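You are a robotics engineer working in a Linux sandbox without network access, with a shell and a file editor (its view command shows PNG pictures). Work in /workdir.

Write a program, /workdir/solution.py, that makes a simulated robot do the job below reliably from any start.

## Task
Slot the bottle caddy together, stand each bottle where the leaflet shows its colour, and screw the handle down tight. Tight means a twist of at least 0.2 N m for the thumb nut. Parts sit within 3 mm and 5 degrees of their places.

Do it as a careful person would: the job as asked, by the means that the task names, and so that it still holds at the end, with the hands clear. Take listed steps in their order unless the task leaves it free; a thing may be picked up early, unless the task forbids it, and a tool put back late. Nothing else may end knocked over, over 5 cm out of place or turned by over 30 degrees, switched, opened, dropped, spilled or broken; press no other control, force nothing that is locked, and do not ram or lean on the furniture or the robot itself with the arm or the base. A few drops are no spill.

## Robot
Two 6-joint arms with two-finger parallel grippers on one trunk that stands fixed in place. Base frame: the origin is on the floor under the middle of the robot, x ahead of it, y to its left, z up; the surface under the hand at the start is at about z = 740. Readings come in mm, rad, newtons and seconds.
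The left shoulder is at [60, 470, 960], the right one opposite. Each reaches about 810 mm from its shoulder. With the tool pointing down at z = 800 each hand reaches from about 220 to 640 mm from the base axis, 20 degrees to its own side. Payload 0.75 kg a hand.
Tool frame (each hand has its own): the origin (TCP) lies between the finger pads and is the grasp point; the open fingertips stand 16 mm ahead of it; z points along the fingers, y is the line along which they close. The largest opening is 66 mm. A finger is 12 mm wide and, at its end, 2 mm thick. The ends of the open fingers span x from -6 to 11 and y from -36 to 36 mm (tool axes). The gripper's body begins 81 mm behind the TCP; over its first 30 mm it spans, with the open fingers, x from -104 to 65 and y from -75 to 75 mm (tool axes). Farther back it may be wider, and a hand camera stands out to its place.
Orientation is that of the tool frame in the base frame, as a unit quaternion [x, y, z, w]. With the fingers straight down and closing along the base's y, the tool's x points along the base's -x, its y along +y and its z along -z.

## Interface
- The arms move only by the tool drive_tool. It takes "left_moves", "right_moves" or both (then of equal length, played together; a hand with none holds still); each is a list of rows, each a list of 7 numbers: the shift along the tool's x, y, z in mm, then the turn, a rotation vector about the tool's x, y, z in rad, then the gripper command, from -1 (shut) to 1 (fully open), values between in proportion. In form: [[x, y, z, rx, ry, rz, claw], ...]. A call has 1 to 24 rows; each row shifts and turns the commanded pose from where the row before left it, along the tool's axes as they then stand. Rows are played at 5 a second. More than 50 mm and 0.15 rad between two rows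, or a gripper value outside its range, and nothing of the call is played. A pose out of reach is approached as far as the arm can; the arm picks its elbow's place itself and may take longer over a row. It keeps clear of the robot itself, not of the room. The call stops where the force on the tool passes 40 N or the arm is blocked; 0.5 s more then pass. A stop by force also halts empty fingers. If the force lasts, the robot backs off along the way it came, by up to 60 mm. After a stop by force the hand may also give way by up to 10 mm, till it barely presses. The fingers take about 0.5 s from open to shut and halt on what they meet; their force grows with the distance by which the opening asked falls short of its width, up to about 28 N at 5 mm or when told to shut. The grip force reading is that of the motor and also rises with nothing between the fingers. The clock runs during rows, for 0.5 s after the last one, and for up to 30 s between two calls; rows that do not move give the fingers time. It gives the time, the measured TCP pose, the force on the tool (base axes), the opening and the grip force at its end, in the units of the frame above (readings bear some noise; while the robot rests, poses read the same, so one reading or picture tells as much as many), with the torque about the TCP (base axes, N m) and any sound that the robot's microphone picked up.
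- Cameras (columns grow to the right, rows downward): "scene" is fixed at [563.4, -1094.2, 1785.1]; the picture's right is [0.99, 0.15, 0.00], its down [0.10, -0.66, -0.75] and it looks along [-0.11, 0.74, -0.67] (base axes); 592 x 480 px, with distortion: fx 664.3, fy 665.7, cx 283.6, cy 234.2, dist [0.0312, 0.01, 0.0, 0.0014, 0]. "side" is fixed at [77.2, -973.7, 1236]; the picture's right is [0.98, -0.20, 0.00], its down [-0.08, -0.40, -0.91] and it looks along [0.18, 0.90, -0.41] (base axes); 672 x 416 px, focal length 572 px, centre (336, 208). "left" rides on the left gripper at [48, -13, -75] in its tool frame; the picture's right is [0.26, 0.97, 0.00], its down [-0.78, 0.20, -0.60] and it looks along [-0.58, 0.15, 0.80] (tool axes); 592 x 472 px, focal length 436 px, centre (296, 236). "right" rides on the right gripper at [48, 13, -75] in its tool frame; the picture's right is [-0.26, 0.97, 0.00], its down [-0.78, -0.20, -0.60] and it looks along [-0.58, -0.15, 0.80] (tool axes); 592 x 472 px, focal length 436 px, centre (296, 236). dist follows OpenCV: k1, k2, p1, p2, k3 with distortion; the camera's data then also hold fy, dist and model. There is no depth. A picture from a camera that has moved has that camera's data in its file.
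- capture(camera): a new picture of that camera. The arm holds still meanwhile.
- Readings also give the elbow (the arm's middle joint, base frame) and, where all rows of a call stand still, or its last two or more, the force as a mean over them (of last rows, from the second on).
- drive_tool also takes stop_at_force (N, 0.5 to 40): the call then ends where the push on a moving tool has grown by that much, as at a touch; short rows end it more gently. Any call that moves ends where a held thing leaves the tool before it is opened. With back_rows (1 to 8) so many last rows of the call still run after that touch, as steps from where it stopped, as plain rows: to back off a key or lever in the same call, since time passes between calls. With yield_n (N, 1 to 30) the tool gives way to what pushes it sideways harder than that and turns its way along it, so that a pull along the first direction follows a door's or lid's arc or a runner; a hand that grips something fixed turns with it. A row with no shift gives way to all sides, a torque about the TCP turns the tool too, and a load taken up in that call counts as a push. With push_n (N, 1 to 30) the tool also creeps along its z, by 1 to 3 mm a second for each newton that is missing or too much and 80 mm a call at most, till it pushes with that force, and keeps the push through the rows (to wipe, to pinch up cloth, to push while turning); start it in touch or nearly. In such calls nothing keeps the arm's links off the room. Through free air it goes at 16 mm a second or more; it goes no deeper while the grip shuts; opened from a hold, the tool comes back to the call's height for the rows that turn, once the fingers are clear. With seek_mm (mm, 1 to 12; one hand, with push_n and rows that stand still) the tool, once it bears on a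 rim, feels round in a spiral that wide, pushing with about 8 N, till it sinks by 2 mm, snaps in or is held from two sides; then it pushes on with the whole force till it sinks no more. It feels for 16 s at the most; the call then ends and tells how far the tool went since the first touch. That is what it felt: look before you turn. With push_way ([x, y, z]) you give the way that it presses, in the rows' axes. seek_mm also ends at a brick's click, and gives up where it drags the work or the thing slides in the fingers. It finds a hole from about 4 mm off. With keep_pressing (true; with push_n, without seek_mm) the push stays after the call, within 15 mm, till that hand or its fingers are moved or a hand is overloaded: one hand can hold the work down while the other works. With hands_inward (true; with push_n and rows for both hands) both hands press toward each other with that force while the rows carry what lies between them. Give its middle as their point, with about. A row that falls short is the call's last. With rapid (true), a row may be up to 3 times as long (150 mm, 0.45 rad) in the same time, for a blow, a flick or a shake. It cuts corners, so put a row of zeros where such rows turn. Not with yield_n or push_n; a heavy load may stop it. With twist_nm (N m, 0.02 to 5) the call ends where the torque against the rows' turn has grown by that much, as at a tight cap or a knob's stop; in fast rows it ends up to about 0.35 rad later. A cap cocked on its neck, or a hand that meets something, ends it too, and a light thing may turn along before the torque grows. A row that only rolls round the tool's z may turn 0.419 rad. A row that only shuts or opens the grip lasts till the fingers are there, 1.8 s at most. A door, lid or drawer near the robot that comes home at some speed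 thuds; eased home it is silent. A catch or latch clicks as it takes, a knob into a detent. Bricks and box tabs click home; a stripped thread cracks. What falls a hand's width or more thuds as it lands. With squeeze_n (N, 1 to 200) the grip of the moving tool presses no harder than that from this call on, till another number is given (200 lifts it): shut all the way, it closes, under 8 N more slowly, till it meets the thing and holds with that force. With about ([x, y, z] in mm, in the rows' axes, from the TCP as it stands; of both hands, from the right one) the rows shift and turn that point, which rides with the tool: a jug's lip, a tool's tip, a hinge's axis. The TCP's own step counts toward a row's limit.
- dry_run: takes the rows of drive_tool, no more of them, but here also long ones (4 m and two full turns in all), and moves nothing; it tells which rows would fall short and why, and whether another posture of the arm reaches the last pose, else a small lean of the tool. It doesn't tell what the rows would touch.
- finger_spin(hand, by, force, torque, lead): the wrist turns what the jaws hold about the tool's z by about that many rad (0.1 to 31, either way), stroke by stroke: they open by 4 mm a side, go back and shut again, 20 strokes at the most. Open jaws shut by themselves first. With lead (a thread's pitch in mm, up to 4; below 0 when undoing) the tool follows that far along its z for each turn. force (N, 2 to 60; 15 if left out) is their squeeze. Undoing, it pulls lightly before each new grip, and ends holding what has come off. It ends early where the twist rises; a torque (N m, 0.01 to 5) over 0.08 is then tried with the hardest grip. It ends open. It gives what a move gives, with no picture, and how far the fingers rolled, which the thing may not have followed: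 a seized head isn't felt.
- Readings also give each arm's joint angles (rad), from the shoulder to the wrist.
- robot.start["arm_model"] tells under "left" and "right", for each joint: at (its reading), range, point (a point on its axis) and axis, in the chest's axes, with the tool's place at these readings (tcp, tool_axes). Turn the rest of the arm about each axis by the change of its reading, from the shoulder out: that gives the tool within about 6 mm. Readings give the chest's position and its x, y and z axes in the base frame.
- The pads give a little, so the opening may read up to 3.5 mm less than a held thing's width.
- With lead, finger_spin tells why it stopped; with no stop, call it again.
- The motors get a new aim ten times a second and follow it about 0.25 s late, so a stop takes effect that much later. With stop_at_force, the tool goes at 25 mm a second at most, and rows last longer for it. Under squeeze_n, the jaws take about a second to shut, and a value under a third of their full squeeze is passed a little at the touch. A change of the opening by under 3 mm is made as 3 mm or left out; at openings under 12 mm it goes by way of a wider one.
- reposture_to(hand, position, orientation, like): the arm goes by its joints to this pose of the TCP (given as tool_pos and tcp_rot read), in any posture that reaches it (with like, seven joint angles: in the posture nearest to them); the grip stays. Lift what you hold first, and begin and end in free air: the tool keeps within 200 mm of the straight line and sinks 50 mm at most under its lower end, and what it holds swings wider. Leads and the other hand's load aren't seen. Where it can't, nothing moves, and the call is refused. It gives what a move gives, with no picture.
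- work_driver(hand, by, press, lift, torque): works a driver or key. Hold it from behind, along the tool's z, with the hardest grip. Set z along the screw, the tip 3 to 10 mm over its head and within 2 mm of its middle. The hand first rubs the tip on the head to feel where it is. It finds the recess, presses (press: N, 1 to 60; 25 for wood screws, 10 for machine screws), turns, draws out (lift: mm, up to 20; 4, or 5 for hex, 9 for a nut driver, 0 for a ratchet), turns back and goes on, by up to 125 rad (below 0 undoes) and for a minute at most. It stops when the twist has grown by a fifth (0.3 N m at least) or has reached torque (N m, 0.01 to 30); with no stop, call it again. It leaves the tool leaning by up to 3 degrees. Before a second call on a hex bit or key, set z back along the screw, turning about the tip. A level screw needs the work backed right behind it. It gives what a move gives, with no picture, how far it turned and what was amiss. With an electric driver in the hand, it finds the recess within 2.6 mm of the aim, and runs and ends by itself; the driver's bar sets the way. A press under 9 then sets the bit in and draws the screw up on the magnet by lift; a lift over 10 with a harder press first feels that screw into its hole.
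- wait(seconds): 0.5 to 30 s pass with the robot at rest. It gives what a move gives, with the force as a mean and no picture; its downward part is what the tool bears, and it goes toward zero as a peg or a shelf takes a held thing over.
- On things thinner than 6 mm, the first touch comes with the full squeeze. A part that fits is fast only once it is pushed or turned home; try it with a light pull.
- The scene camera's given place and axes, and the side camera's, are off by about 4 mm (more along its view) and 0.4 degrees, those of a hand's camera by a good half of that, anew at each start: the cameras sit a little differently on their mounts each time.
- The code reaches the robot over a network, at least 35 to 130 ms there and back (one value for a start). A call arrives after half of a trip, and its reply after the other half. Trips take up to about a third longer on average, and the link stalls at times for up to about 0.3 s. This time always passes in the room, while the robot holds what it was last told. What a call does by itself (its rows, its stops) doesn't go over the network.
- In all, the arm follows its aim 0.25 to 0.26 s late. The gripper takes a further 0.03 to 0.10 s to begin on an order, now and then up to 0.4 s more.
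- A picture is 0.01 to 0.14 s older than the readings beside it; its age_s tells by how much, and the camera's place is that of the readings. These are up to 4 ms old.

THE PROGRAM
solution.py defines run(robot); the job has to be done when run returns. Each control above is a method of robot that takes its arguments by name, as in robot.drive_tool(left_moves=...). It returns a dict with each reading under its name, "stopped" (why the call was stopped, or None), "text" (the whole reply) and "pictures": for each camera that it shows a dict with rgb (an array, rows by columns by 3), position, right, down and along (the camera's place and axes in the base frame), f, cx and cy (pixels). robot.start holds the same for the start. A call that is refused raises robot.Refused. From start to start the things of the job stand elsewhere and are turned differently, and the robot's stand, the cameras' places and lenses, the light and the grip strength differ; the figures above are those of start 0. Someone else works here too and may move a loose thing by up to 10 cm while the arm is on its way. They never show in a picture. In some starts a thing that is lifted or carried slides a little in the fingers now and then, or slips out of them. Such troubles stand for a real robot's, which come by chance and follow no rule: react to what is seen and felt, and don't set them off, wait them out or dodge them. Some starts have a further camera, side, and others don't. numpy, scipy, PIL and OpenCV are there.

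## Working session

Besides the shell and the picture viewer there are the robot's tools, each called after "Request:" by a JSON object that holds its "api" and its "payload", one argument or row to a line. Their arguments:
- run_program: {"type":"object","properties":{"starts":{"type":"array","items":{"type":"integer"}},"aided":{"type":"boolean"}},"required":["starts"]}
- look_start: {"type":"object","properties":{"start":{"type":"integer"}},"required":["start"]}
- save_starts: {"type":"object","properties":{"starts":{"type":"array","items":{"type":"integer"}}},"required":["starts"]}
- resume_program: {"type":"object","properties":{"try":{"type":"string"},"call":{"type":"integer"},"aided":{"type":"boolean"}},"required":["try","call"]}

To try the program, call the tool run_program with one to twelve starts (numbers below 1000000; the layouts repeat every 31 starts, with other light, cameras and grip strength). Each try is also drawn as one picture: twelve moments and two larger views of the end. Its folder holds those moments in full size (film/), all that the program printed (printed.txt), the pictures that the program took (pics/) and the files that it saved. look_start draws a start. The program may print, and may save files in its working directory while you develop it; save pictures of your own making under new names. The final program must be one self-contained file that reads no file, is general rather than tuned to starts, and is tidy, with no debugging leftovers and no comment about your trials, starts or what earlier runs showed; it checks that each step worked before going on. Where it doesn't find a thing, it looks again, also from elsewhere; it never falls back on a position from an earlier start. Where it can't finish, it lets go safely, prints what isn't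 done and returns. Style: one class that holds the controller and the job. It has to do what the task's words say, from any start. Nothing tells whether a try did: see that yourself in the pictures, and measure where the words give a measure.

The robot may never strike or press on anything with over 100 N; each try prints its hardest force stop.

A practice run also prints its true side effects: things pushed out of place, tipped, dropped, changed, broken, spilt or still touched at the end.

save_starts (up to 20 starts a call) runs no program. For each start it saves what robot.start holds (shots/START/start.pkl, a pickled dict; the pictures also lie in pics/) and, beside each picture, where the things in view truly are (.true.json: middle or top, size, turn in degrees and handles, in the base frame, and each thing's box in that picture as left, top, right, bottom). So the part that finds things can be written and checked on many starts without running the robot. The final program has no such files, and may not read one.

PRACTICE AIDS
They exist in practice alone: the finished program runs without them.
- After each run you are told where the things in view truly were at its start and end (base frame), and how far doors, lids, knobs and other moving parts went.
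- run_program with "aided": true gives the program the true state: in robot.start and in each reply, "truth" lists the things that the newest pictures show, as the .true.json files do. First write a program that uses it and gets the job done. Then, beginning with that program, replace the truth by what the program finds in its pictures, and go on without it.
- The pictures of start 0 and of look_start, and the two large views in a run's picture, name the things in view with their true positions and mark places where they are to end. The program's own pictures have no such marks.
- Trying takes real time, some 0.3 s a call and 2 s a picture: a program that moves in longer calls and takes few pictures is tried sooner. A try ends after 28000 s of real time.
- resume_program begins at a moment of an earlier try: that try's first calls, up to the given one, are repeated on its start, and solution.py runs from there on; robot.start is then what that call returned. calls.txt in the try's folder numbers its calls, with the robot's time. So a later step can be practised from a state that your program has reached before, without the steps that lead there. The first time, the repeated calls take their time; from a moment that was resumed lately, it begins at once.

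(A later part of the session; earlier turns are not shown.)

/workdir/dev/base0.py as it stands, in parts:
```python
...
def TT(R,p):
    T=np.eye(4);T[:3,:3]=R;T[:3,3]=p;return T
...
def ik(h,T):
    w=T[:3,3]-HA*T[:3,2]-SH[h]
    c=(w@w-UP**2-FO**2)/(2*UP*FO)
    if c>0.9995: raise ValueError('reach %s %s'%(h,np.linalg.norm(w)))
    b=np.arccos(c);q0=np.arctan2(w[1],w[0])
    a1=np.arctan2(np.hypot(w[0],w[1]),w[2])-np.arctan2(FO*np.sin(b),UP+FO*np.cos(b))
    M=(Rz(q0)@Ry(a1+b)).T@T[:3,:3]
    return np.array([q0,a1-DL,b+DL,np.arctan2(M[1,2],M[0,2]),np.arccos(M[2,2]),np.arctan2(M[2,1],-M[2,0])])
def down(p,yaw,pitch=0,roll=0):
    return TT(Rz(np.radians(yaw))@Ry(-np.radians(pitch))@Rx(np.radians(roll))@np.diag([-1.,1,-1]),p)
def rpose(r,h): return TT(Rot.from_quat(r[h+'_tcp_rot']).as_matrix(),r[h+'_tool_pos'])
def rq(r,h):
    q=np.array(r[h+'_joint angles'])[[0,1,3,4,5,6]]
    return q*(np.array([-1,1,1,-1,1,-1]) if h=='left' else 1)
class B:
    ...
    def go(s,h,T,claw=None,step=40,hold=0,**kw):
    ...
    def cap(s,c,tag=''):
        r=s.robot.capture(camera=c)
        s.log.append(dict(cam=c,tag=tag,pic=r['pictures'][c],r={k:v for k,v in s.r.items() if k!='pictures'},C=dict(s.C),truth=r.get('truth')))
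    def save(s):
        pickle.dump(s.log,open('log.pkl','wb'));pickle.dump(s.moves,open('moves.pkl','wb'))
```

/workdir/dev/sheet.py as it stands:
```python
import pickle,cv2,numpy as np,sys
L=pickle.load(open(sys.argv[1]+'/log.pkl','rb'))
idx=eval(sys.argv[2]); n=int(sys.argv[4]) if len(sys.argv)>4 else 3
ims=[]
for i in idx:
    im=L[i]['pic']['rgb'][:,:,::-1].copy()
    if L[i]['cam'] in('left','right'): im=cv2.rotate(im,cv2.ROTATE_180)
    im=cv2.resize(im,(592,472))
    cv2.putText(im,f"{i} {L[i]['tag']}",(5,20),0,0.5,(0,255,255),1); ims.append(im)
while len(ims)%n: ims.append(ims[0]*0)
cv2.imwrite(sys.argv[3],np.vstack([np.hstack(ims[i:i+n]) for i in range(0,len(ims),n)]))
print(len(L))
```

```bash
cd /workdir/dev; cat > an2.py <<'E'
from base0 import *
import glob
np.set_printoptions(precision=1,suppress=True,linewidth=190)
h='right'
def Q(r): return (2*rq(r,h)+ik(h,rpose(r,h)))/3
M=pickle.load(open(sorted(glob.glob('../runs/*/moves.pkl'))[-1],'rb'))
for tag in dict.fromkeys(m[0] for m in M):
    e=np.array([(Q(m[2])-ik(h,m[1]))*1e3 for m in M if m[0]==tag]);p=np.array([m[2][h+'_tool_pos']-m[1][:3,3] for m in M if m[0]==tag])
    print(tag,e.mean(0),e.std(0),'pos',p.mean(0),p.std(0))
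    if tag in('tiny','base','roll'):
        for j in(0,1,3,5): print('   ',j,np.round(e[:,j]).astype(int))
E
python3 an2.py
```

```text
zero [ 2.5  6.8 12.3 -1.2  6.2  6.1] [0.  0.  0.1 0.  0.  0. ] pos [-3.1 -1.9 -7.7] [0. 0. 0.]
zero10 [ 2.5  6.8 12.2 -1.2  6.3  6.2] [0. 0. 0. 0. 0. 0.] pos [-3.1 -1.9 -7.7] [0. 0. 0.]
tiny [ 2.5  6.8 12.2 -1.2  6.1  6.1] [0.  0.  0.  0.  0.3 0. ] pos [-3.1 -1.9 -7.7] [0. 0. 0.]
    0 [2 2 2 2 2 2 2 2 2 2 2 2 2 2 2]
    1 [7 7 7 7 7 7 7 7 7 7 7 7 7 7 7]
    3 [-1 -1 -1 -1 -1 -1 -1 -1 -1 -1 -1 -1 -1 -1 -1]
    5 [6 6 6 6 6 6 6 6 6 6 6 6 6 6 6]
tiny10 [ 2.5  6.8 12.2 -1.2  5.6  6.1] [0. 0. 0. 0. 0. 0.] pos [-3.1 -1.9 -7.7] [0. 0. 0.]
base [-3.2  7.6 12.  -0.5  1.7 -1.2] [2.2 1.  1.  0.4 3.6 3.4] pos [-0.4 -3.  -7.8] [1.1 0.5 0.4]
    0 [ 2  1  0  0 -1 -2 -3 -4 -5 -3 -4 -3 -4 -5 -6 -4 -4 -4 -4 -5 -5 -3 -4 -5 -6]
    1 [7 7 7 7 7 7 7 7 7 7 7 7 7 8 7 7 7 7 9 9 9 9 9 9 9]
    3 [-1 -1 -1 -1 -1 -1 -1  0  0  0  0  0  0  0  0 -1 -1 -1 -1 -1  0  0  0  0  0]
    5 [ 6  6  6  0  0  0  0  0  0  0  0  0 -2 -2 -2 -2 -2 -2 -5 -5 -6 -5 -5 -5 -5]
roll [-3.4  9.2  8.3 -0.1  2.  -8. ] [0.7 0.5 1.  1.  2.9 2.3] pos [ 0.2 -2.5 -7.8] [0.3 0.6 0.2]
    0 [-6 -4 -4 -4 -4 -3 -3 -3 -3 -3 -3 -3 -3 -3 -2]
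    1 [ 9  9  9  9  9  9  9  9  9  9  9  9  9  9 11]
    3 [ 0  0  0  0  0 -1 -1 -1 -1 -1  3  0  0  0  0]
    5 [ -5  -6  -7  -9 -11  -5  -5  -7  -9 -11  -8  -8 -10 -12  -5]
x [ 0.7 12.1  6.4  1.5  1.7  3.6] [0. 0. 0. 0. 0. 0.] pos [-1.3 -0.2 -8.1] [0. 0. 0.]
rep1 [-0.3  2.7  5.9  4.  -5.6 -1. ] [2.8 3.1 7.6 2.8 4.4 3.7] pos [-0.5  0.5 -3.2] [1.  1.2 1.7]
rep4 [-2.7  6.   4.2  5.1 -5.3 -8.2] [2.  1.9 4.2 1.4 4.1 2.7] pos [ 0.5  0.2 -4.4] [0.8 0.7 0.8]
rep12 [ -4.5  10.8  -3.9   4.8  -3.4 -11.8] [1.  2.9 6.3 2.6 2.8 1.4] pos [ 2.4  0.6 -4.2] [0.8 0.7 0.8]
rephold [ -7.5  19.3 -17.    4.4   1.4 -11.4] [1.4 1.6 5.7 2.3 4.1 2.3] pos [ 4.9  1.  -4.5] [0.6 0.8 1.1]
repforce [ -8.5  17.2 -14.5   5.2  -2.2 -16.1] [1.9 3.  5.7 1.7 3.6 2. ] pos [ 5.3  0.8 -4. ] [0.6 0.8 1. ]
```

```bash
cd /workdir; python3 - <<'E'
import pickle
L=pickle.load(open('runs/006_start1/log.pkl','rb'));print([(i,l['tag']) for i,l in enumerate(L)])
W=pickle.load(open('dev/truth.pkl','rb'))
for t in W[1]: print(t['name'],t['centre'],t['yaw'])
print([ (s,t['centre'],t['size'],t['yaw'],t['tilt']) for s in W for t in W[s] if t['name']=='leaflet'])
E
python3 dev/sheet.py runs/006_start1 "[2,8,14,20,24,27]" view/a.png 3
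```

```text
[(0, '((400, 250, 1050), 0, 0)'), (1, '((442, 146, 1000), 0, 0)'), (2, '((442, 146, 1000), -45, 0)'), (3, '((442, 146, 1000), -90, 0)'), (4, '((442, 146, 900), -90, 0)'), (5, '((442, 146, 850), -90, 0)'), (6, '((442, 126, 830), -90, 0)'), (7, '((442, 120, 870), -90, 20)'), (8, '((442, 100, 960), -90, 0)'), (9, '((430, 70, 960), -90, 0)'), (10, '((442, 146, 1000), -135, 0)'), (11, '((442, 146, 1000), -180, 0)'), (12, '((442, 146, 1000), 0, 0)'), (13, '((442, 146, 1000), 45, 0)'), (14, '((442, 146, 1000), 90, 0)'), (15, '((442, 146, 900), 90, 0)'), (16, '((442, 166, 840), 90, 0)'), (17, '((442, 240, 960), 90, -10)'), (18, '((442, 146, 1000), 0, 0)'), (19, '((360, 146, 950), 0, 0)'), (20, '((340, 146, 860), 0, 10)'), (21, '((340, 200, 860), 0, 10)'), (22, '((340, 200, 1000), 0, 0)'), (23, '((420, 257, 970), 0, 0)'), (24, '((400, 257, 960), 0, 20)'), (25, '((400, 330, 1000), -90, 0)'), (26, '((442, 350, 900), -90, 10)'), (27, '((442, 350, 1000), -90, 0)')]
caddy frame [442.0, 146.0, 834.0] -90.0
side board [292.0, 410.0, 779.0] -92.0
side board [330.0, 408.0, 779.0] -92.0
middle board [368.0, 407.0, 779.0] -92.0
cross board [406.0, 406.0, 779.0] -92.0
cross board [444.0, 405.0, 779.0] -92.0
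bitter stubby bottle [448.0, -134.0, 812.0] 160.0
bitter stubby bottle [558.0, -200.0, 812.0] 99.0
cider stubby bottle [322.0, -235.0, 812.0] -107.0
cider stubby bottle [508.0, -352.0, 812.0] -96.0
ginger stubby bottle [358.0, -145.0, 812.0] 90.0
ginger stubby bottle [329.0, -363.0, 812.0] -166.0
handle bar [562.0, 393.0, 747.0] -84.0
thumb nut [602.0, 194.0, 747.0] -56.0
thumb nut [276.0, 94.0, 747.0] 23.0
board stand [368.0, 407.0, 751.0] -92.0
[(8, [584.0, 455.0, 873.0], [420.0, 193.0, 265.0], -89.0, 0), (39, [584.0, 455.0, 873.0], [420.0, 193.0, 265.0], -89.0, 0)]
28
```

View /workdir/view/a.png

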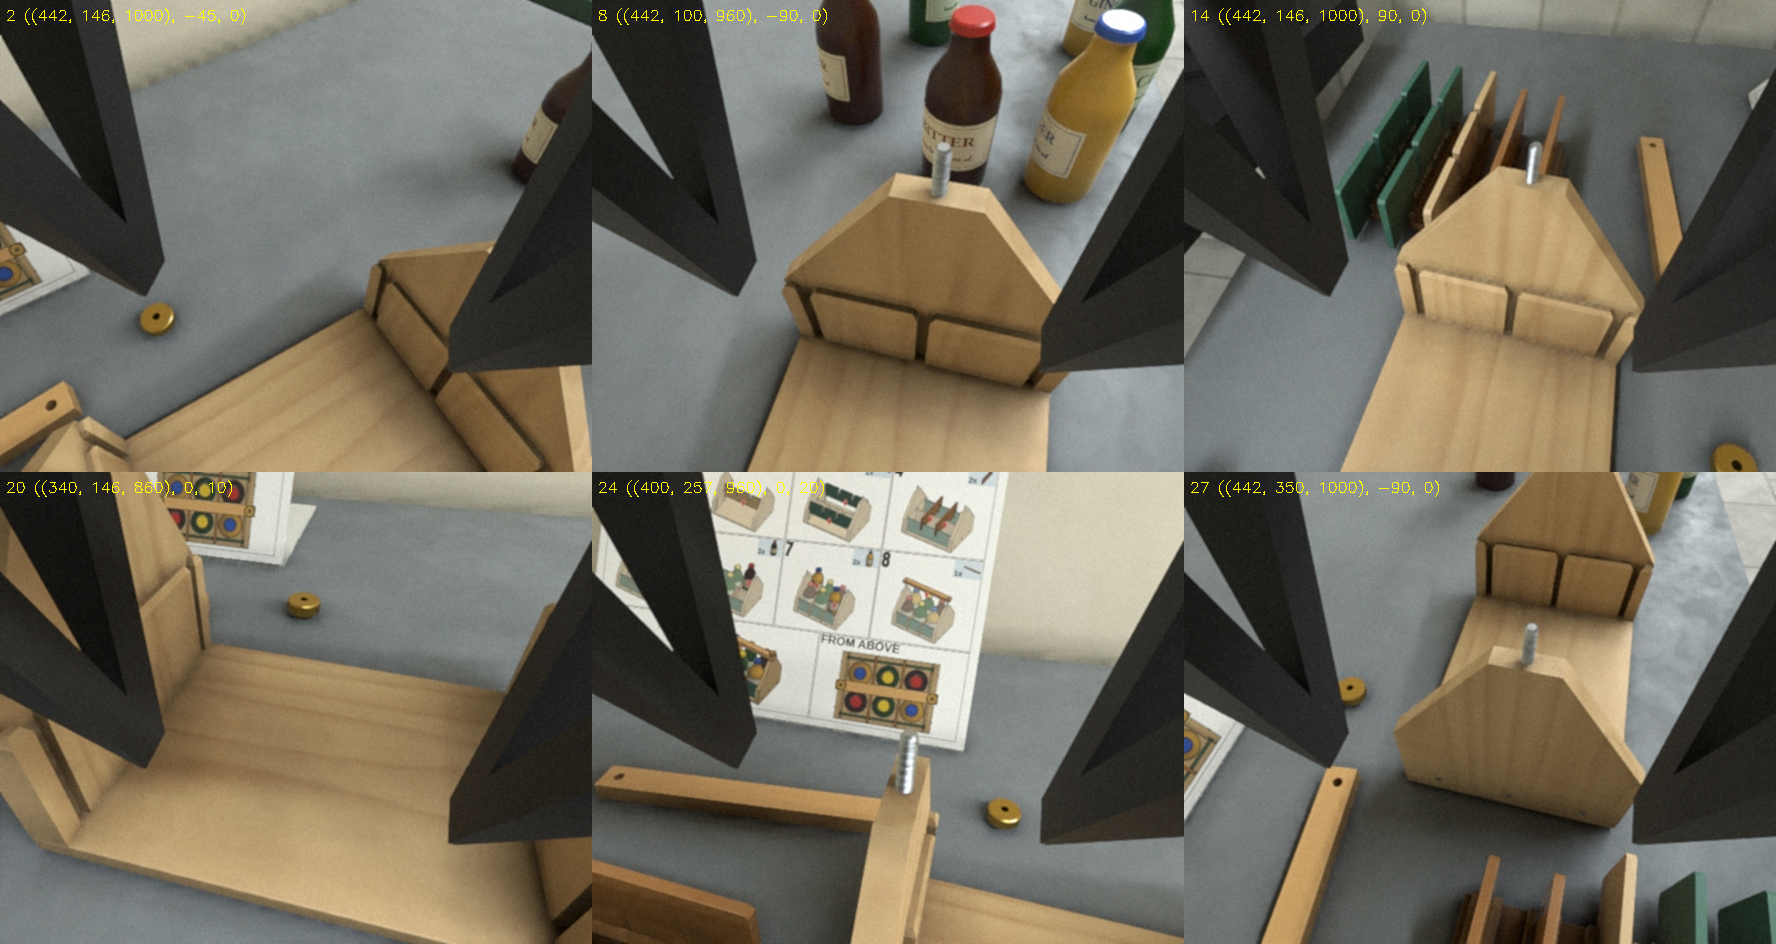

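```bash
cd /workdir/dev; cat > p6.py <<'E'
def run(robot):
    b=B(robot)
    try: job(b,robot)
    finally: b.save()
def job(b,robot):
    p=robot.start['pictures']['left'];X=np.linalg.inv(rpose(robot.start,'left'))@TT(np.array([p['right'],p['down'],p['along']]).T,p['position'])
    def at(P,d,yaw,pitch,v=-.12):
        T=down([0,0,0],yaw,pitch);C=T@X;T[:3,3]=np.array(P)-d*(C[:3,2]+v*C[:3,1])-C[:3,3];return T
    def look(P,d,yaw,pitch,tag,via=True,v=-.12):
        T=at(P,d,yaw,pitch,v)
        try:
            ik('left',T)
            if via:
                U=b.C['left'].copy();U[2,3]=max(U[2,3],990);b.go('left',U)
                U=T.copy();U[2,3]=max(U[2,3],990);b.go('left',U)
            b.go('left',T,hold=1);b.cap('left',tag);print(tag,T[:3,3])
        except ValueError as e: print(tag,e)
    b.go('right',down([330,-330,1100],0))
    look((486,37,800),350,-50,0,'frame');look((486,37,800),330,-90,10,'frame');look((426,326,790),300,-42,0,'stand');look((426,326,790),300,48,0,'stand')
    look((426,326,790),280,138,0,'stand');look((483,274,780),230,138,25,'cross');look((370,377,780),230,-42,25,'side');look((426,326,790),280,-132,10,'stand')
    look((570,298,750),330,-10,0,'handle');look((543,190,755),150,-30,-10,'hole');look((597,406,755),150,20,-10,'hole')
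    look((259,109,747),140,-90,-10,'nut');look((259,109,747),150,-90,15,'nut')
    look((228,-113,815),270,-80,30,'bottle');look((228,-113,860),190,-80,35,'bottle');look((302,-194,830),330,-75,30,'bottle')
    look((381,73,915),150,-50,30,'stud');look((381,73,915),140,-50,0,'stud')
    look((740,420,870),470,0,25,'leaflet');look((740,300,820),330,-10,20,'leaflet')
    b.go('left',down([250,300,1050],-60,20))
    for yaw,cl in((140,1),(95,1),(50,1),(5,1),(-40,1),(-40,-1),(50,-1),(140,-1)):
        b.go('right',down([300,-20,1010],yaw),claw=cl,hold=3)
        look((300,-20,1090),340,-75,55,'grip',False)
    b.go('right',down([300,-20,1010],50),claw=1,hold=3);look((300,-20,1150),470,-75,55,'arm',False)
    b.cap('side');b.cap('scene')
E
cat base0.py p6.py > ../solution.py
```

```text
(no output)
```

Request:
{"api": "run_program", "payload": {
  "starts": [0]
}}

```text
start 0: the program ran to its end; ended at 124 s after 105 calls; force stops 0; side effects: none; picture: runs/012_start0/film.png
truly, at the start (base frame, mm): caddy frame middle [486.0, 37.0, 834.0], turned -19.0 degrees; side board middle [370.0, 377.0, 779.0], turned -132.0 degrees; side board middle [398.0, 351.0, 779.0], turned -132.0 degrees; middle board middle [426.0, 326.0, 779.0], turned -132.0 degrees; cross board middle [455.0, 300.0, 779.0], turned -132.0 degrees; cross board middle [483.0, 274.0, 779.0], turned -132.0 degrees; bitter stubby bottle middle [228.0, -113.0, 812.0], turned 144.0 degrees; bitter stubby bottle middle [408.0, -333.0, 812.0], turned 175.0 degrees; cider stubby bottle middle [286.0, -319.0, 812.0], turned 32.0 degrees; cider stubby bottle middle [302.0, -194.0, 812.0], turned 152.0 degrees; ginger stubby bottle middle [467.0, -221.0, 812.0], turned 164.0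 degrees; ginger stubby bottle middle [271.0, -481.0, 812.0], turned 110.0 degrees; handle bar middle [570.0, 298.0, 747.0], turned -104.0 degrees; thumb nut middle [411.0, -115.0, 747.0], turned 161.0 degrees; thumb nut middle [259.0, 109.0, 747.0], turned 87.0 degrees; board stand middle [426.0, 326.0, 751.0], turned -132.0 degrees
truly, at the end (base frame, mm): caddy frame middle [486.0, 37.0, 834.0], turned -19.0 degrees; side board middle [370.0, 377.0, 779.0], turned -132.0 degrees; side board middle [398.0, 351.0, 779.0], turned -132.0 degrees; middle board middle [426.0, 326.0, 779.0], turned -132.0 degrees; cross board middle [455.0, 300.0, 779.0], turned -132.0 degrees; cross board middle [483.0, 274.0, 779.0], turned -132.0 degrees; bitter stubby bottle middle [228.0, -113.0, 812.0], turned 144.0 degrees; bitter stubby bottle middle [408.0, -333.0, 812.0], turned 175.0 degrees; cider stubby bottle middle [286.0, -319.0, 812.0], turned 32.0 degrees; cider stubby bottle middle [302.0, -194.0, 812.0], turned 152.0 degrees; ginger stubby bottle middle [467.0, -221.0, 812.0], turned 164.0 degrees; ginger stubby bottle middle [271.0, -481.0, 812.0], turned 110.0 degrees; handle bar middle [570.0, 298.0, 747.0], turned -104.0 degrees; thumb nut middle [411.0, -115.0, 747.0], turned 161.0 degrees; thumb nut middle [259.0, 109.0, 747.0], turned 87.0 degrees
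frame [ 382.92  110.29 1030.85]
frame [456.73 185.05 990.56]
stand [336.04 372.83 977.17]
stand [379.17 236.04 977.17]
stand [507.03 283.73 959.7 ]
cross reach left 665.4262109479693
side [276.19 439.47 867.05]
stand [487.09 427.93 941.75]
handle [453.92 288.75 963.38]
hole reach left 620.4974600654807
hole [584.59 395.1  814.72]
nut [254.29 121.14 797.27]
nut [253.   148.19 794.62]
bottle [180.26  33.87 912.57]
bottle [201.54 -27.27 908.85]
bottle [220.85  -4.24 958.43]
stud [344.15 107.58 950.85]
stud [364.1   85.82 962.4 ]
leaflet [ 434.53  372.63 1097.93]
leaflet [558.74 302.24 981.96]
grip [ 205.94  212.96 1121.1 ]
grip [ 205.94  212.96 1121.1 ]
grip [ 205.94  212.96 1121.1 ]
grip [ 205.94  212.96 1121.1 ]
grip [ 205.94  212.96 1121.1 ]
grip [ 205.94  212.96 1121.1 ]
grip [ 205.94  212.96 1121.1 ]
grip [ 205.94  212.96 1121.1 ]
arm [ 156.28  333.36 1194.66]
```

```bash
cd /workdir; python3 dev/sheet.py runs/012_start0 "[3,4,5,8,9,10,11,12,13,14,16,17]" view/a.png 3;  python3 dev/sheet.py runs/012_start0 "[18,19,20,21,22,23,24,25,26]" view/b.png 3
```

```text
29
29
```

View /workdir/view/a.png

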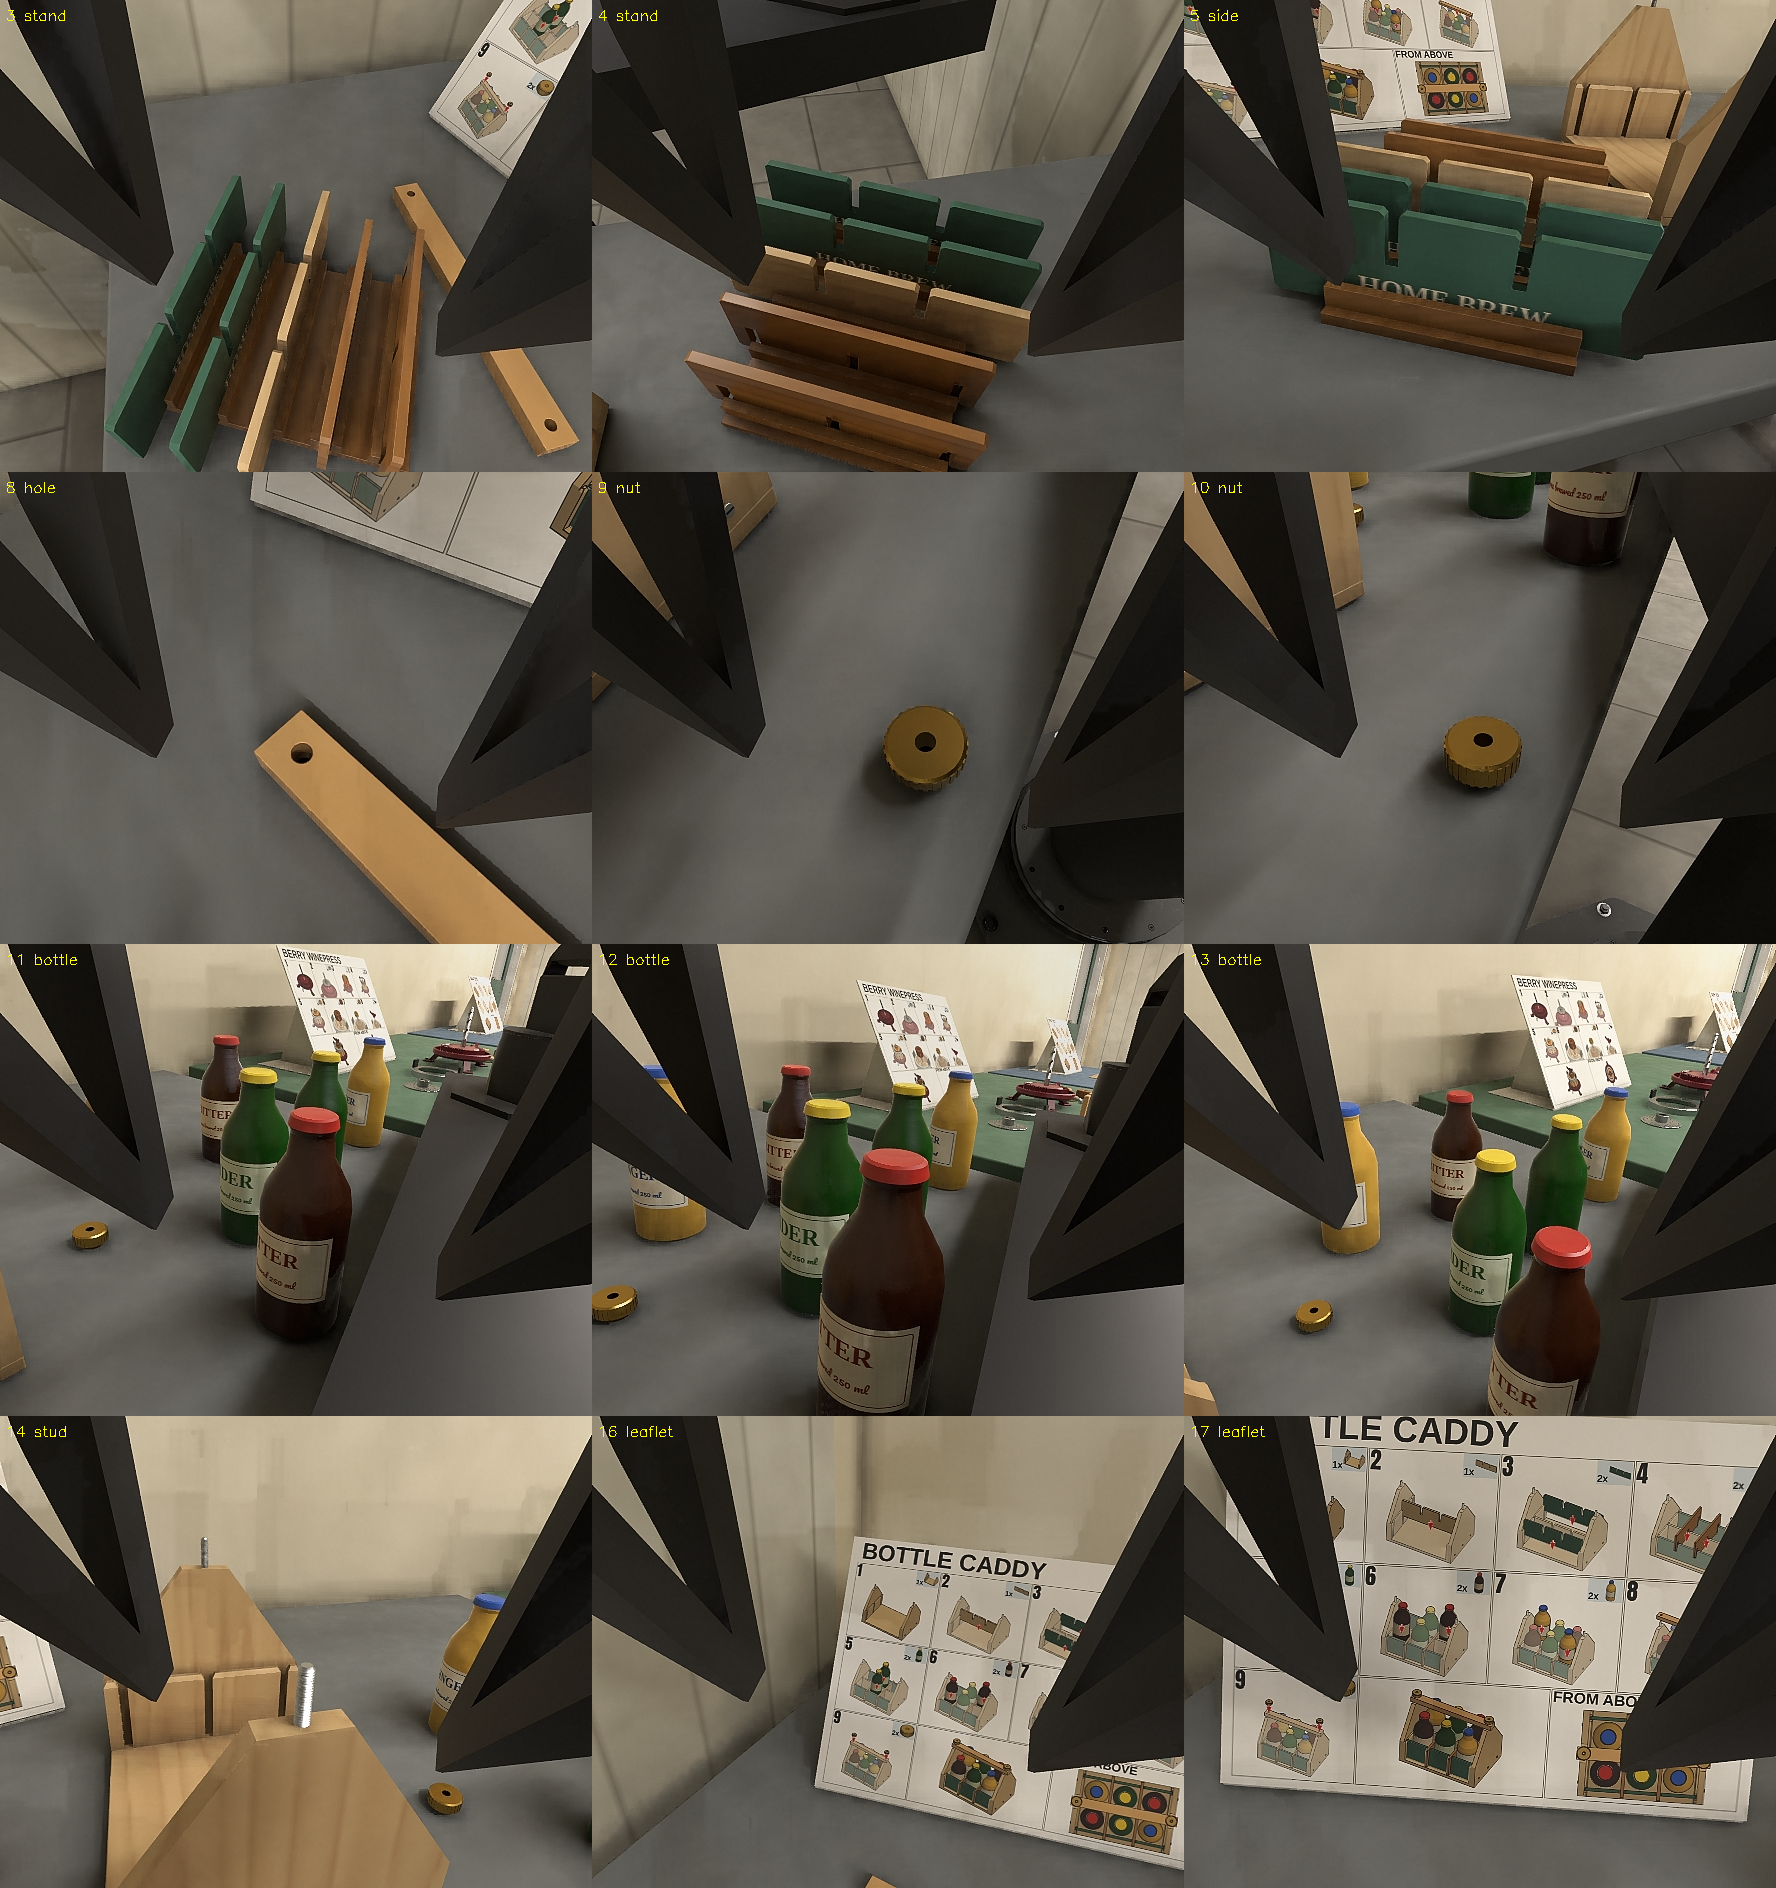

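View /workdir/view/b.png

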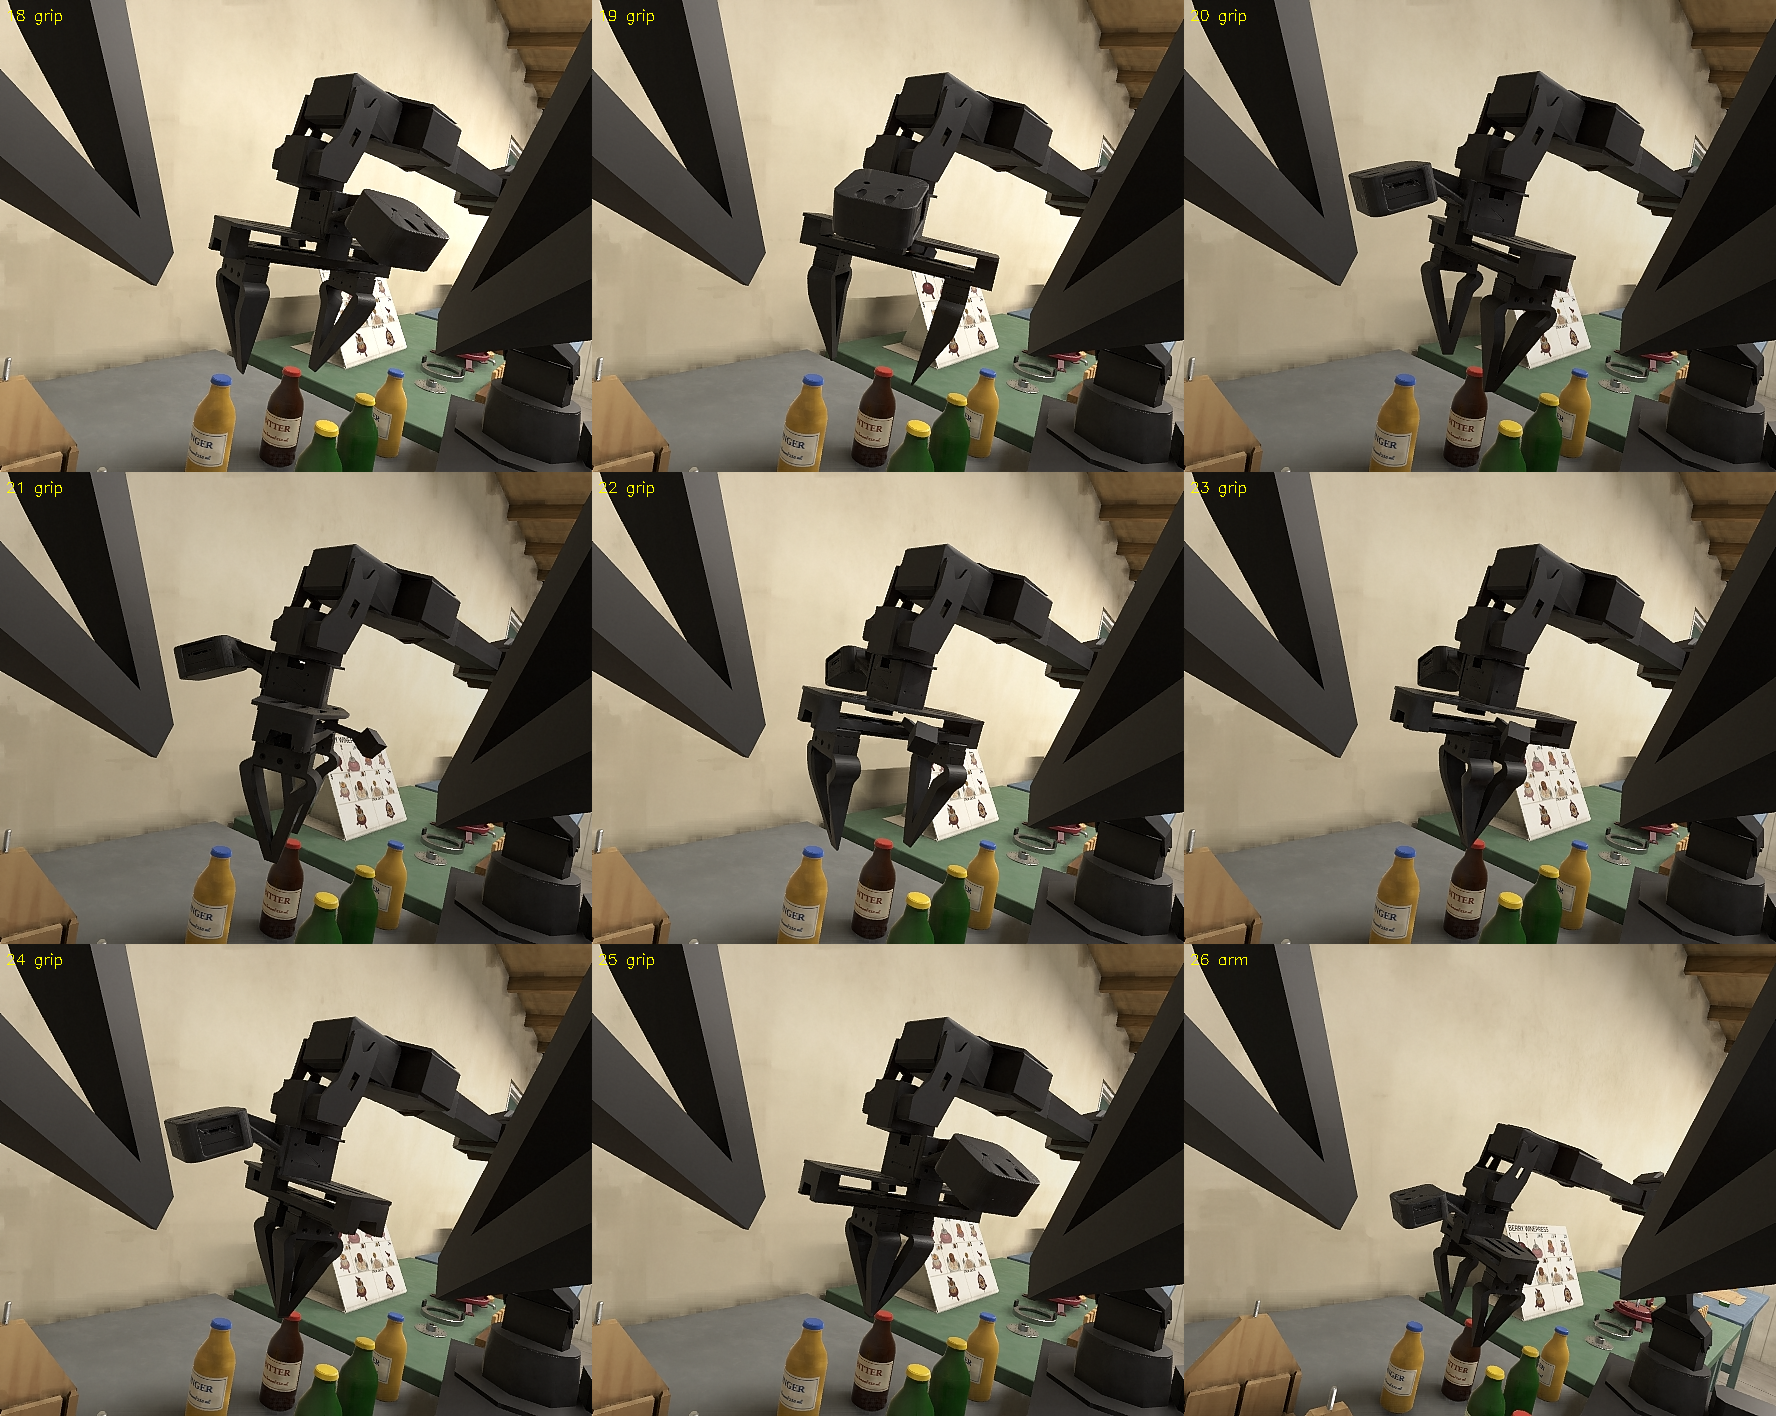

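```bash
mkdir -p /workdir/src; cd /workdir/src; cat > a_geometry.py <<'E'
"""Slots the bottle caddy together, fills it as the leaflet shows, and screws the handle down.

The hand cameras match shape models to their pictures. One Kalman filter holds the places of all
things together with the errors of both arms, so that each look improves both. Lengths are in mm.
"""
from functools import cache
from itertools import product
from types import SimpleNamespace

import cv2
import numpy as np
from numpy.linalg import inv, norm
from scipy.spatial import ConvexHull
from scipy.spatial.transform import Rotation

TABLE = 740.0
HANDS = ("left", "right")
OTHER = {"left": "right", "right": "left"}
SHOULDER = {"left": np.array([60.0, 470, 960]), "right": np.array([60.0, -470, 960])}
JOINT_SIGNS = {"left": np.array([-1, 1, 1, -1, 1, -1]), "right": np.ones(6)}
UPPER_ARM, ELBOW_BEND, FOREARM, HAND = np.hypot(59.55, 300), np.arctan2(59.55, 300), 300.0, 199.7
JOINT_LOW = np.array([-2.2, -1.3, 0.42, -2.6, 0.2, -2.96])
JOINT_HIGH = np.array([2.2, 1.17, 2.75, 2.6, 2.14, 2.96])
STIFFNESS = np.array([43.0, 290, 200, 12, 130, 10])
OPENING = 66.0
DEG = np.pi / 180
UP = np.array([0.0, 0, 1])


# ---------------------------------------------------------------- poses and kinematics

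def pose(x=0.0, y=0.0, z=0.0, yaw=0.0, pitch=0.0, roll=0.0):
    """The pose at a place, turned about z, then about its own y, then about its own x."""
    (cz, cy, cx), (sz, sy, sx) = np.cos([yaw, pitch, roll]), np.sin([yaw, pitch, roll])
    return np.array([[cz * cy, cz * sy * sx - sz * cx, cz * sy * cx + sz * sx, x],
                     [sz * cy, sz * sy * sx + cz * cx, sz * sy * cx - cz * sx, y],
                     [-sy, cy * sx, cy * cx, z],
                     [0, 0, 0, 1]])


def assemble(turn, place):
    out = np.eye(4)
    out[:3, :3], out[:3, 3] = turn, place
    return out


def step_pose(step):
    """The pose after a shift step[:3] and a turn by the rotation vector step[3:]."""
    return assemble(Rotation.from_rotvec(step[3:]).as_matrix(), step[:3])


def step_between(first, second):
    change = inv(first) @ second
    return np.r_[change[:3, 3], Rotation.from_matrix(change[:3, :3]).as_rotvec()]


def blend(first, second, part):
    return first @ step_pose(step_between(first, second) * part)


def raised(at, height):
    return pose(z=height) @ at


def carry(at, points):
    return np.asarray(points) @ at[:3, :3].T + at[:3, 3]


def heading(at):
    return np.arctan2(at[1, 0], at[0, 0])


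def tilt(at):
    return np.arccos(np.clip(at[2, 2], -1, 1))


def wrap(angle, period=2 * np.pi):
    return (angle + period / 2) % period - period / 2


def unit(vectors):
    return vectors / (norm(vectors, axis=-1, keepdims=True) + 1e-12)


def adjoint(at):
    """Takes a small step in a pose's own axes to a twist about the origin."""
    turn = at[:3, :3]
    return np.block([[turn, np.cross(at[:3, 3], turn.T).T], [np.zeros((3, 3)), turn]])


def pointing(yaw, lean=0.0, roll=0.0):
    """A tool that points down with its camera facing yaw, its fingers leaning that way by lean."""
    return pose(yaw=yaw, pitch=-lean, roll=roll) @ pose(pitch=np.pi)


def links(hand, q):
    """The frame at each joint, from the shoulder out, and last the tool."""
    base = pose(*SHOULDER[hand], yaw=q[0])
    upper = base @ pose(pitch=q[1] + ELBOW_BEND)
    fore = upper @ pose(z=UPPER_ARM, pitch=q[2] - ELBOW_BEND)
    rolled = fore @ pose(z=FOREARM, yaw=q[3])
    wrist = rolled @ pose(pitch=q[4])
    return base, upper, fore, rolled, wrist, wrist @ pose(z=HAND, yaw=q[5])


def forward(hand, q):
    return links(hand, q)[5]


def joint_twists(hand, q):
    frames = links(hand, q)
    axes = np.array([frame[:3, axis] for frame, axis in zip(frames, (2, 1, 1, 2, 1, 2))])
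    return np.hstack([np.cross([frame[:3, 3] for frame in frames], axes), axes]).T


def inverse(hand, tool):
    """Joint angles for a tool pose; beyond reach they stretch the arm toward it."""
    wrist = tool[:3, 3] - HAND * tool[:3, 2] - SHOULDER[hand]
    bend = np.arccos(np.clip((wrist @ wrist - UPPER_ARM ** 2 - FOREARM ** 2) / (2 * UPPER_ARM * FOREARM), -1, 1))
    swing = np.arctan2(wrist[1], wrist[0])
    rise = (np.arctan2(np.hypot(wrist[0], wrist[1]), wrist[2])
            - np.arctan2(FOREARM * np.sin(bend), UPPER_ARM + FOREARM * np.cos(bend)))
    rest = pose(yaw=swing, pitch=rise + bend)[:3, :3].T @ tool[:3, :3]
    return np.array([swing, rise - ELBOW_BEND, bend + ELBOW_BEND, np.arctan2(rest[1, 2], rest[0, 2]),
                     np.arccos(np.clip(rest[2, 2], -1, 1)), np.arctan2(rest[2, 1], -rest[2, 0])])


def slack(q):
    """How far the joint angles stay inside their working range."""
    return min((q - JOINT_LOW).min(), (JOINT_HIGH - q).min())


E
cat > b_shapes.py <<'E'
# ---------------------------------------------------------------- shapes

def prism(outline, axis, low, high):
    outline = np.array(outline, float)
    return np.vstack([np.insert(outline, axis, low, 1), np.insert(outline, axis, high, 1)])


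def box(x0, x1, y0, y1, z0, z1):
    return prism([(x0, y0), (x1, y0), (x1, y1), (x0, y1)], 2, z0, z1)


def ring(x, y, radius, z, count):
    angle = np.arange(count) * 2 * np.pi / count
    return np.c_[x + radius * np.cos(angle), y + radius * np.sin(angle), np.full(count, z)]


def facets(corners):
    planes = ConvexHull(corners).equations
    return planes[np.unique(planes.round(4) + 0.0, axis=0, return_index=True)[1]]


def depths(planes, points):
    """Signed distance, never too large, from each point to the nearest of some convex pieces."""
    return (planes[:, :, :3] @ points.T + planes[:, :, 3:]).max(1).min(0)


def solid(pieces=(), turned=(), rims=(), step=3.0, grain=11.0):
    """A shape of convex pieces, turned parts (x, y, profile of radius and height) and sharp rims.

    It holds planes for hiding and clearance, samples of its edges and outlines, and skin points.
    """
    rng = np.random.default_rng(0)
    frusta, outline = [], []
    for x, y, profile in turned:
        for (r0, z0), (r1, z1) in zip(profile, profile[1:]):
            if z1 > z0:
                frusta.append(np.vstack([ring(x, y, r0, z0, 12), ring(x, y, r1, z1, 12)]))
                count = round(np.hypot(r1 - r0, z1 - z0) / step)
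                outline += [(x, y, r0 + (r1 - r0) * part, z0 + (z1 - z0) * part, (r0 - r1) / (z1 - z0))
                            for part in (np.arange(count) + 0.5) / max(count, 1)]
    hulls = [*pieces, *frusta]
    planes = [facets(corners) for corners in hulls]
    points, ways = [np.zeros((0, 3))], [np.zeros((0, 3))]
    for corners, faces in zip(pieces, planes):
        on = np.abs(corners @ faces[:, :3].T + faces[:, 3]) < 1e-4
        for i, j in zip(*np.nonzero(np.triu(on.astype(int) @ on.T >= 2, 1))):
            count = int(norm(corners[j] - corners[i]) / step)
            points.append(corners[i] + np.outer(np.arange(count) + 0.5, corners[j] - corners[i]) / max(count, 1))
            ways.append(np.tile(unit(corners[j] - corners[i]), (count, 1)))
    most = max(map(len, planes))
    planes = np.array([np.resize(faces, (most, 4)) for faces in planes])
    points, ways = np.vstack(points), np.vstack(ways)
    side = unit(np.cross(ways, [0.3, 0.5, 0.81]))
    buried = [depths(planes, points + 0.3 * (side * np.cos(a) + np.cross(ways, side) * np.sin(a))) < 1e-6
              for a in np.arange(0, 360, 10) * DEG]
    sharp = np.mean(buried, 0) < 0.45
    points, ways = points[sharp], ways[sharp]
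    for x, y, radius, z in rims:
        circle = ring(x, y, radius, z, max(12, int(2 * np.pi * radius / step)))
        points, ways = np.vstack([points, circle]), np.vstack([ways, unit(np.cross(UP, circle - [x, y, z]))])
    skin = []
    for corners in hulls:
        triangles = corners[ConvexHull(corners).simplices]
        areas = norm(np.cross(triangles[:, 1] - triangles[:, 0], triangles[:, 2] - triangles[:, 0]), axis=1) / 2
        chosen = np.searchsorted(np.cumsum(areas), np.arange(grain ** 2 / 2, areas.sum(), grain ** 2))
        skin.append(np.einsum("nk,nki->ni", rng.dirichlet([1, 1, 1], len(chosen)), triangles[chosen]))
    corners = np.vstack(hulls)
    middle = (corners.min(0) + corners.max(0)) / 2
    skin = rng.permutation(np.vstack(skin))
    return SimpleNamespace(planes=planes, points=points, ways=ways, outline=np.reshape(outline, (-1, 5)), skin=skin,
                           corners=corners, middle=middle, radius=norm(corners - middle, axis=1).max(), paints=[],
                           feelers=np.vstack([skin, points[::max(1, int(grain / step))]]))


def painted(shape, *paints):
    """Adds colour probes, each given as a paint's name and the heights between which it lies."""
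    for name, low, high in paints:
        points = shape.middle + 0.9 * (shape.skin - shape.middle) if shape.radius < 40 else shape.skin
        shape.paints.append((name, points[(points[:, 2] >= low) & (points[:, 2] <= high)][:60]))
    return shape


FLOOR, WALL_TOP, STUD_TOP, STUD_X, CLEAT_TOP = 8.0, 162.0, 188.0, 111.0, 72.0
CELL, BOARD_HEIGHT, HANDLE_HEIGHT, NUT_HEIGHT, BOTTLE_HEIGHT = 68.0, 62.0, 15.0, 14.0, 145.0
STAND_PITCH = 38.0
BOTTLE_PAINTS = {"cider": ("yellow", "cider"), "bitter": ("red", "bitter"), "ginger": ("blue", "ginger")}


def frame_shape():
    pieces = [box(-117, 117, -82, 82, 0, FLOOR)]
    gable = [(-82, FLOOR), (82, FLOOR), (82, 72), (18, WALL_TOP), (-18, WALL_TOP), (-82, 72)]
    for end in (-1, 1):
        pieces.append(prism(gable, 0, end * 105, end * 117))
        for side, (a, b) in product((-1, 1), ((3.2, CELL - 3.2), (CELL + 3.2, 82))):
            cleat = np.vstack([box(99, 105, a, b, FLOOR, CLEAT_TOP - 3.5),
                               box(101.8, 102.2, a + 2.8, b - 2.8, CLEAT_TOP, CLEAT_TOP)[:4]])
            pieces.append(cleat * [end, side, 1])
    studs = [(end * STUD_X, 0, [(3, WALL_TOP), (3, STUD_TOP - 1), (2.2, STUD_TOP)]) for end in (-1, 1)]
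    return painted(solid(pieces, studs, grain=14), ("wood", 0, WALL_TOP))


def board_shape(kind):
    """A board with its origin under its middle. Cross boards are slotted from below, others from above."""
    cross = kind == "cross"
    half, slots = (82, (-CELL, 0, CELL)) if cross else (104.5, (-CELL / 2, CELL / 2))
    cuts = [-half, *(slot + way * 3.2 for slot in slots for way in (-1, 1)), half]
    outlines = [[(a + 2.5, 62), (b - 2.5, 62), (b, 59.5), (b, 31), (a, 31), (a, 59.5)]
                for a, b in zip(cuts[::2], cuts[1::2])]
    ease = 0.01 if cross else 2.5
    outlines.append([(-half, 31), (half, 31), (half, ease), (half - ease, 0), (ease - half, 0), (-half, ease)])
    pieces = [prism([(x, BOARD_HEIGHT - z if cross else z) for x, z in outline], 1, -3, 3) for outline in outlines]
    return painted(solid(pieces), ({"cross": "brown", "side": "green", "middle": "wood"}[kind], 36, 60))


def stand_shape():
    ribs = [box(-70, 70, k * STAND_PITCH + side * 3.5, k * STAND_PITCH + side * 9.5, 8, 22)
            for k in range(-2, 3) for side in (-1, 1)]
    return solid([box(-70, 70, -92, 92, 0, 8), *ribs], grain=25)


def bottle_shape(kind):
    profile = [(25, 0), (28, 3), (28, 92), (26, 100), (21, 109), (15, 119), (13, 127), (13, 136),
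               (15, 136), (15, 143), (13.5, BOTTLE_HEIGHT)]
    cap, glass = BOTTLE_PAINTS[kind]
    shape = solid([], [(0, 0, profile)], [(0, 0, 26.5, 1), (0, 0, 15, 136), (0, 0, 14.5, 144)], grain=9)
    return painted(shape, (cap, 138, 146), (glass, 80, 115))


@cache
def shape_of(kind):
    if kind in BOTTLE_PAINTS:
        return bottle_shape(kind)
    if kind in ("middle", "side", "cross"):
        return board_shape(kind)
    if kind == "handle":
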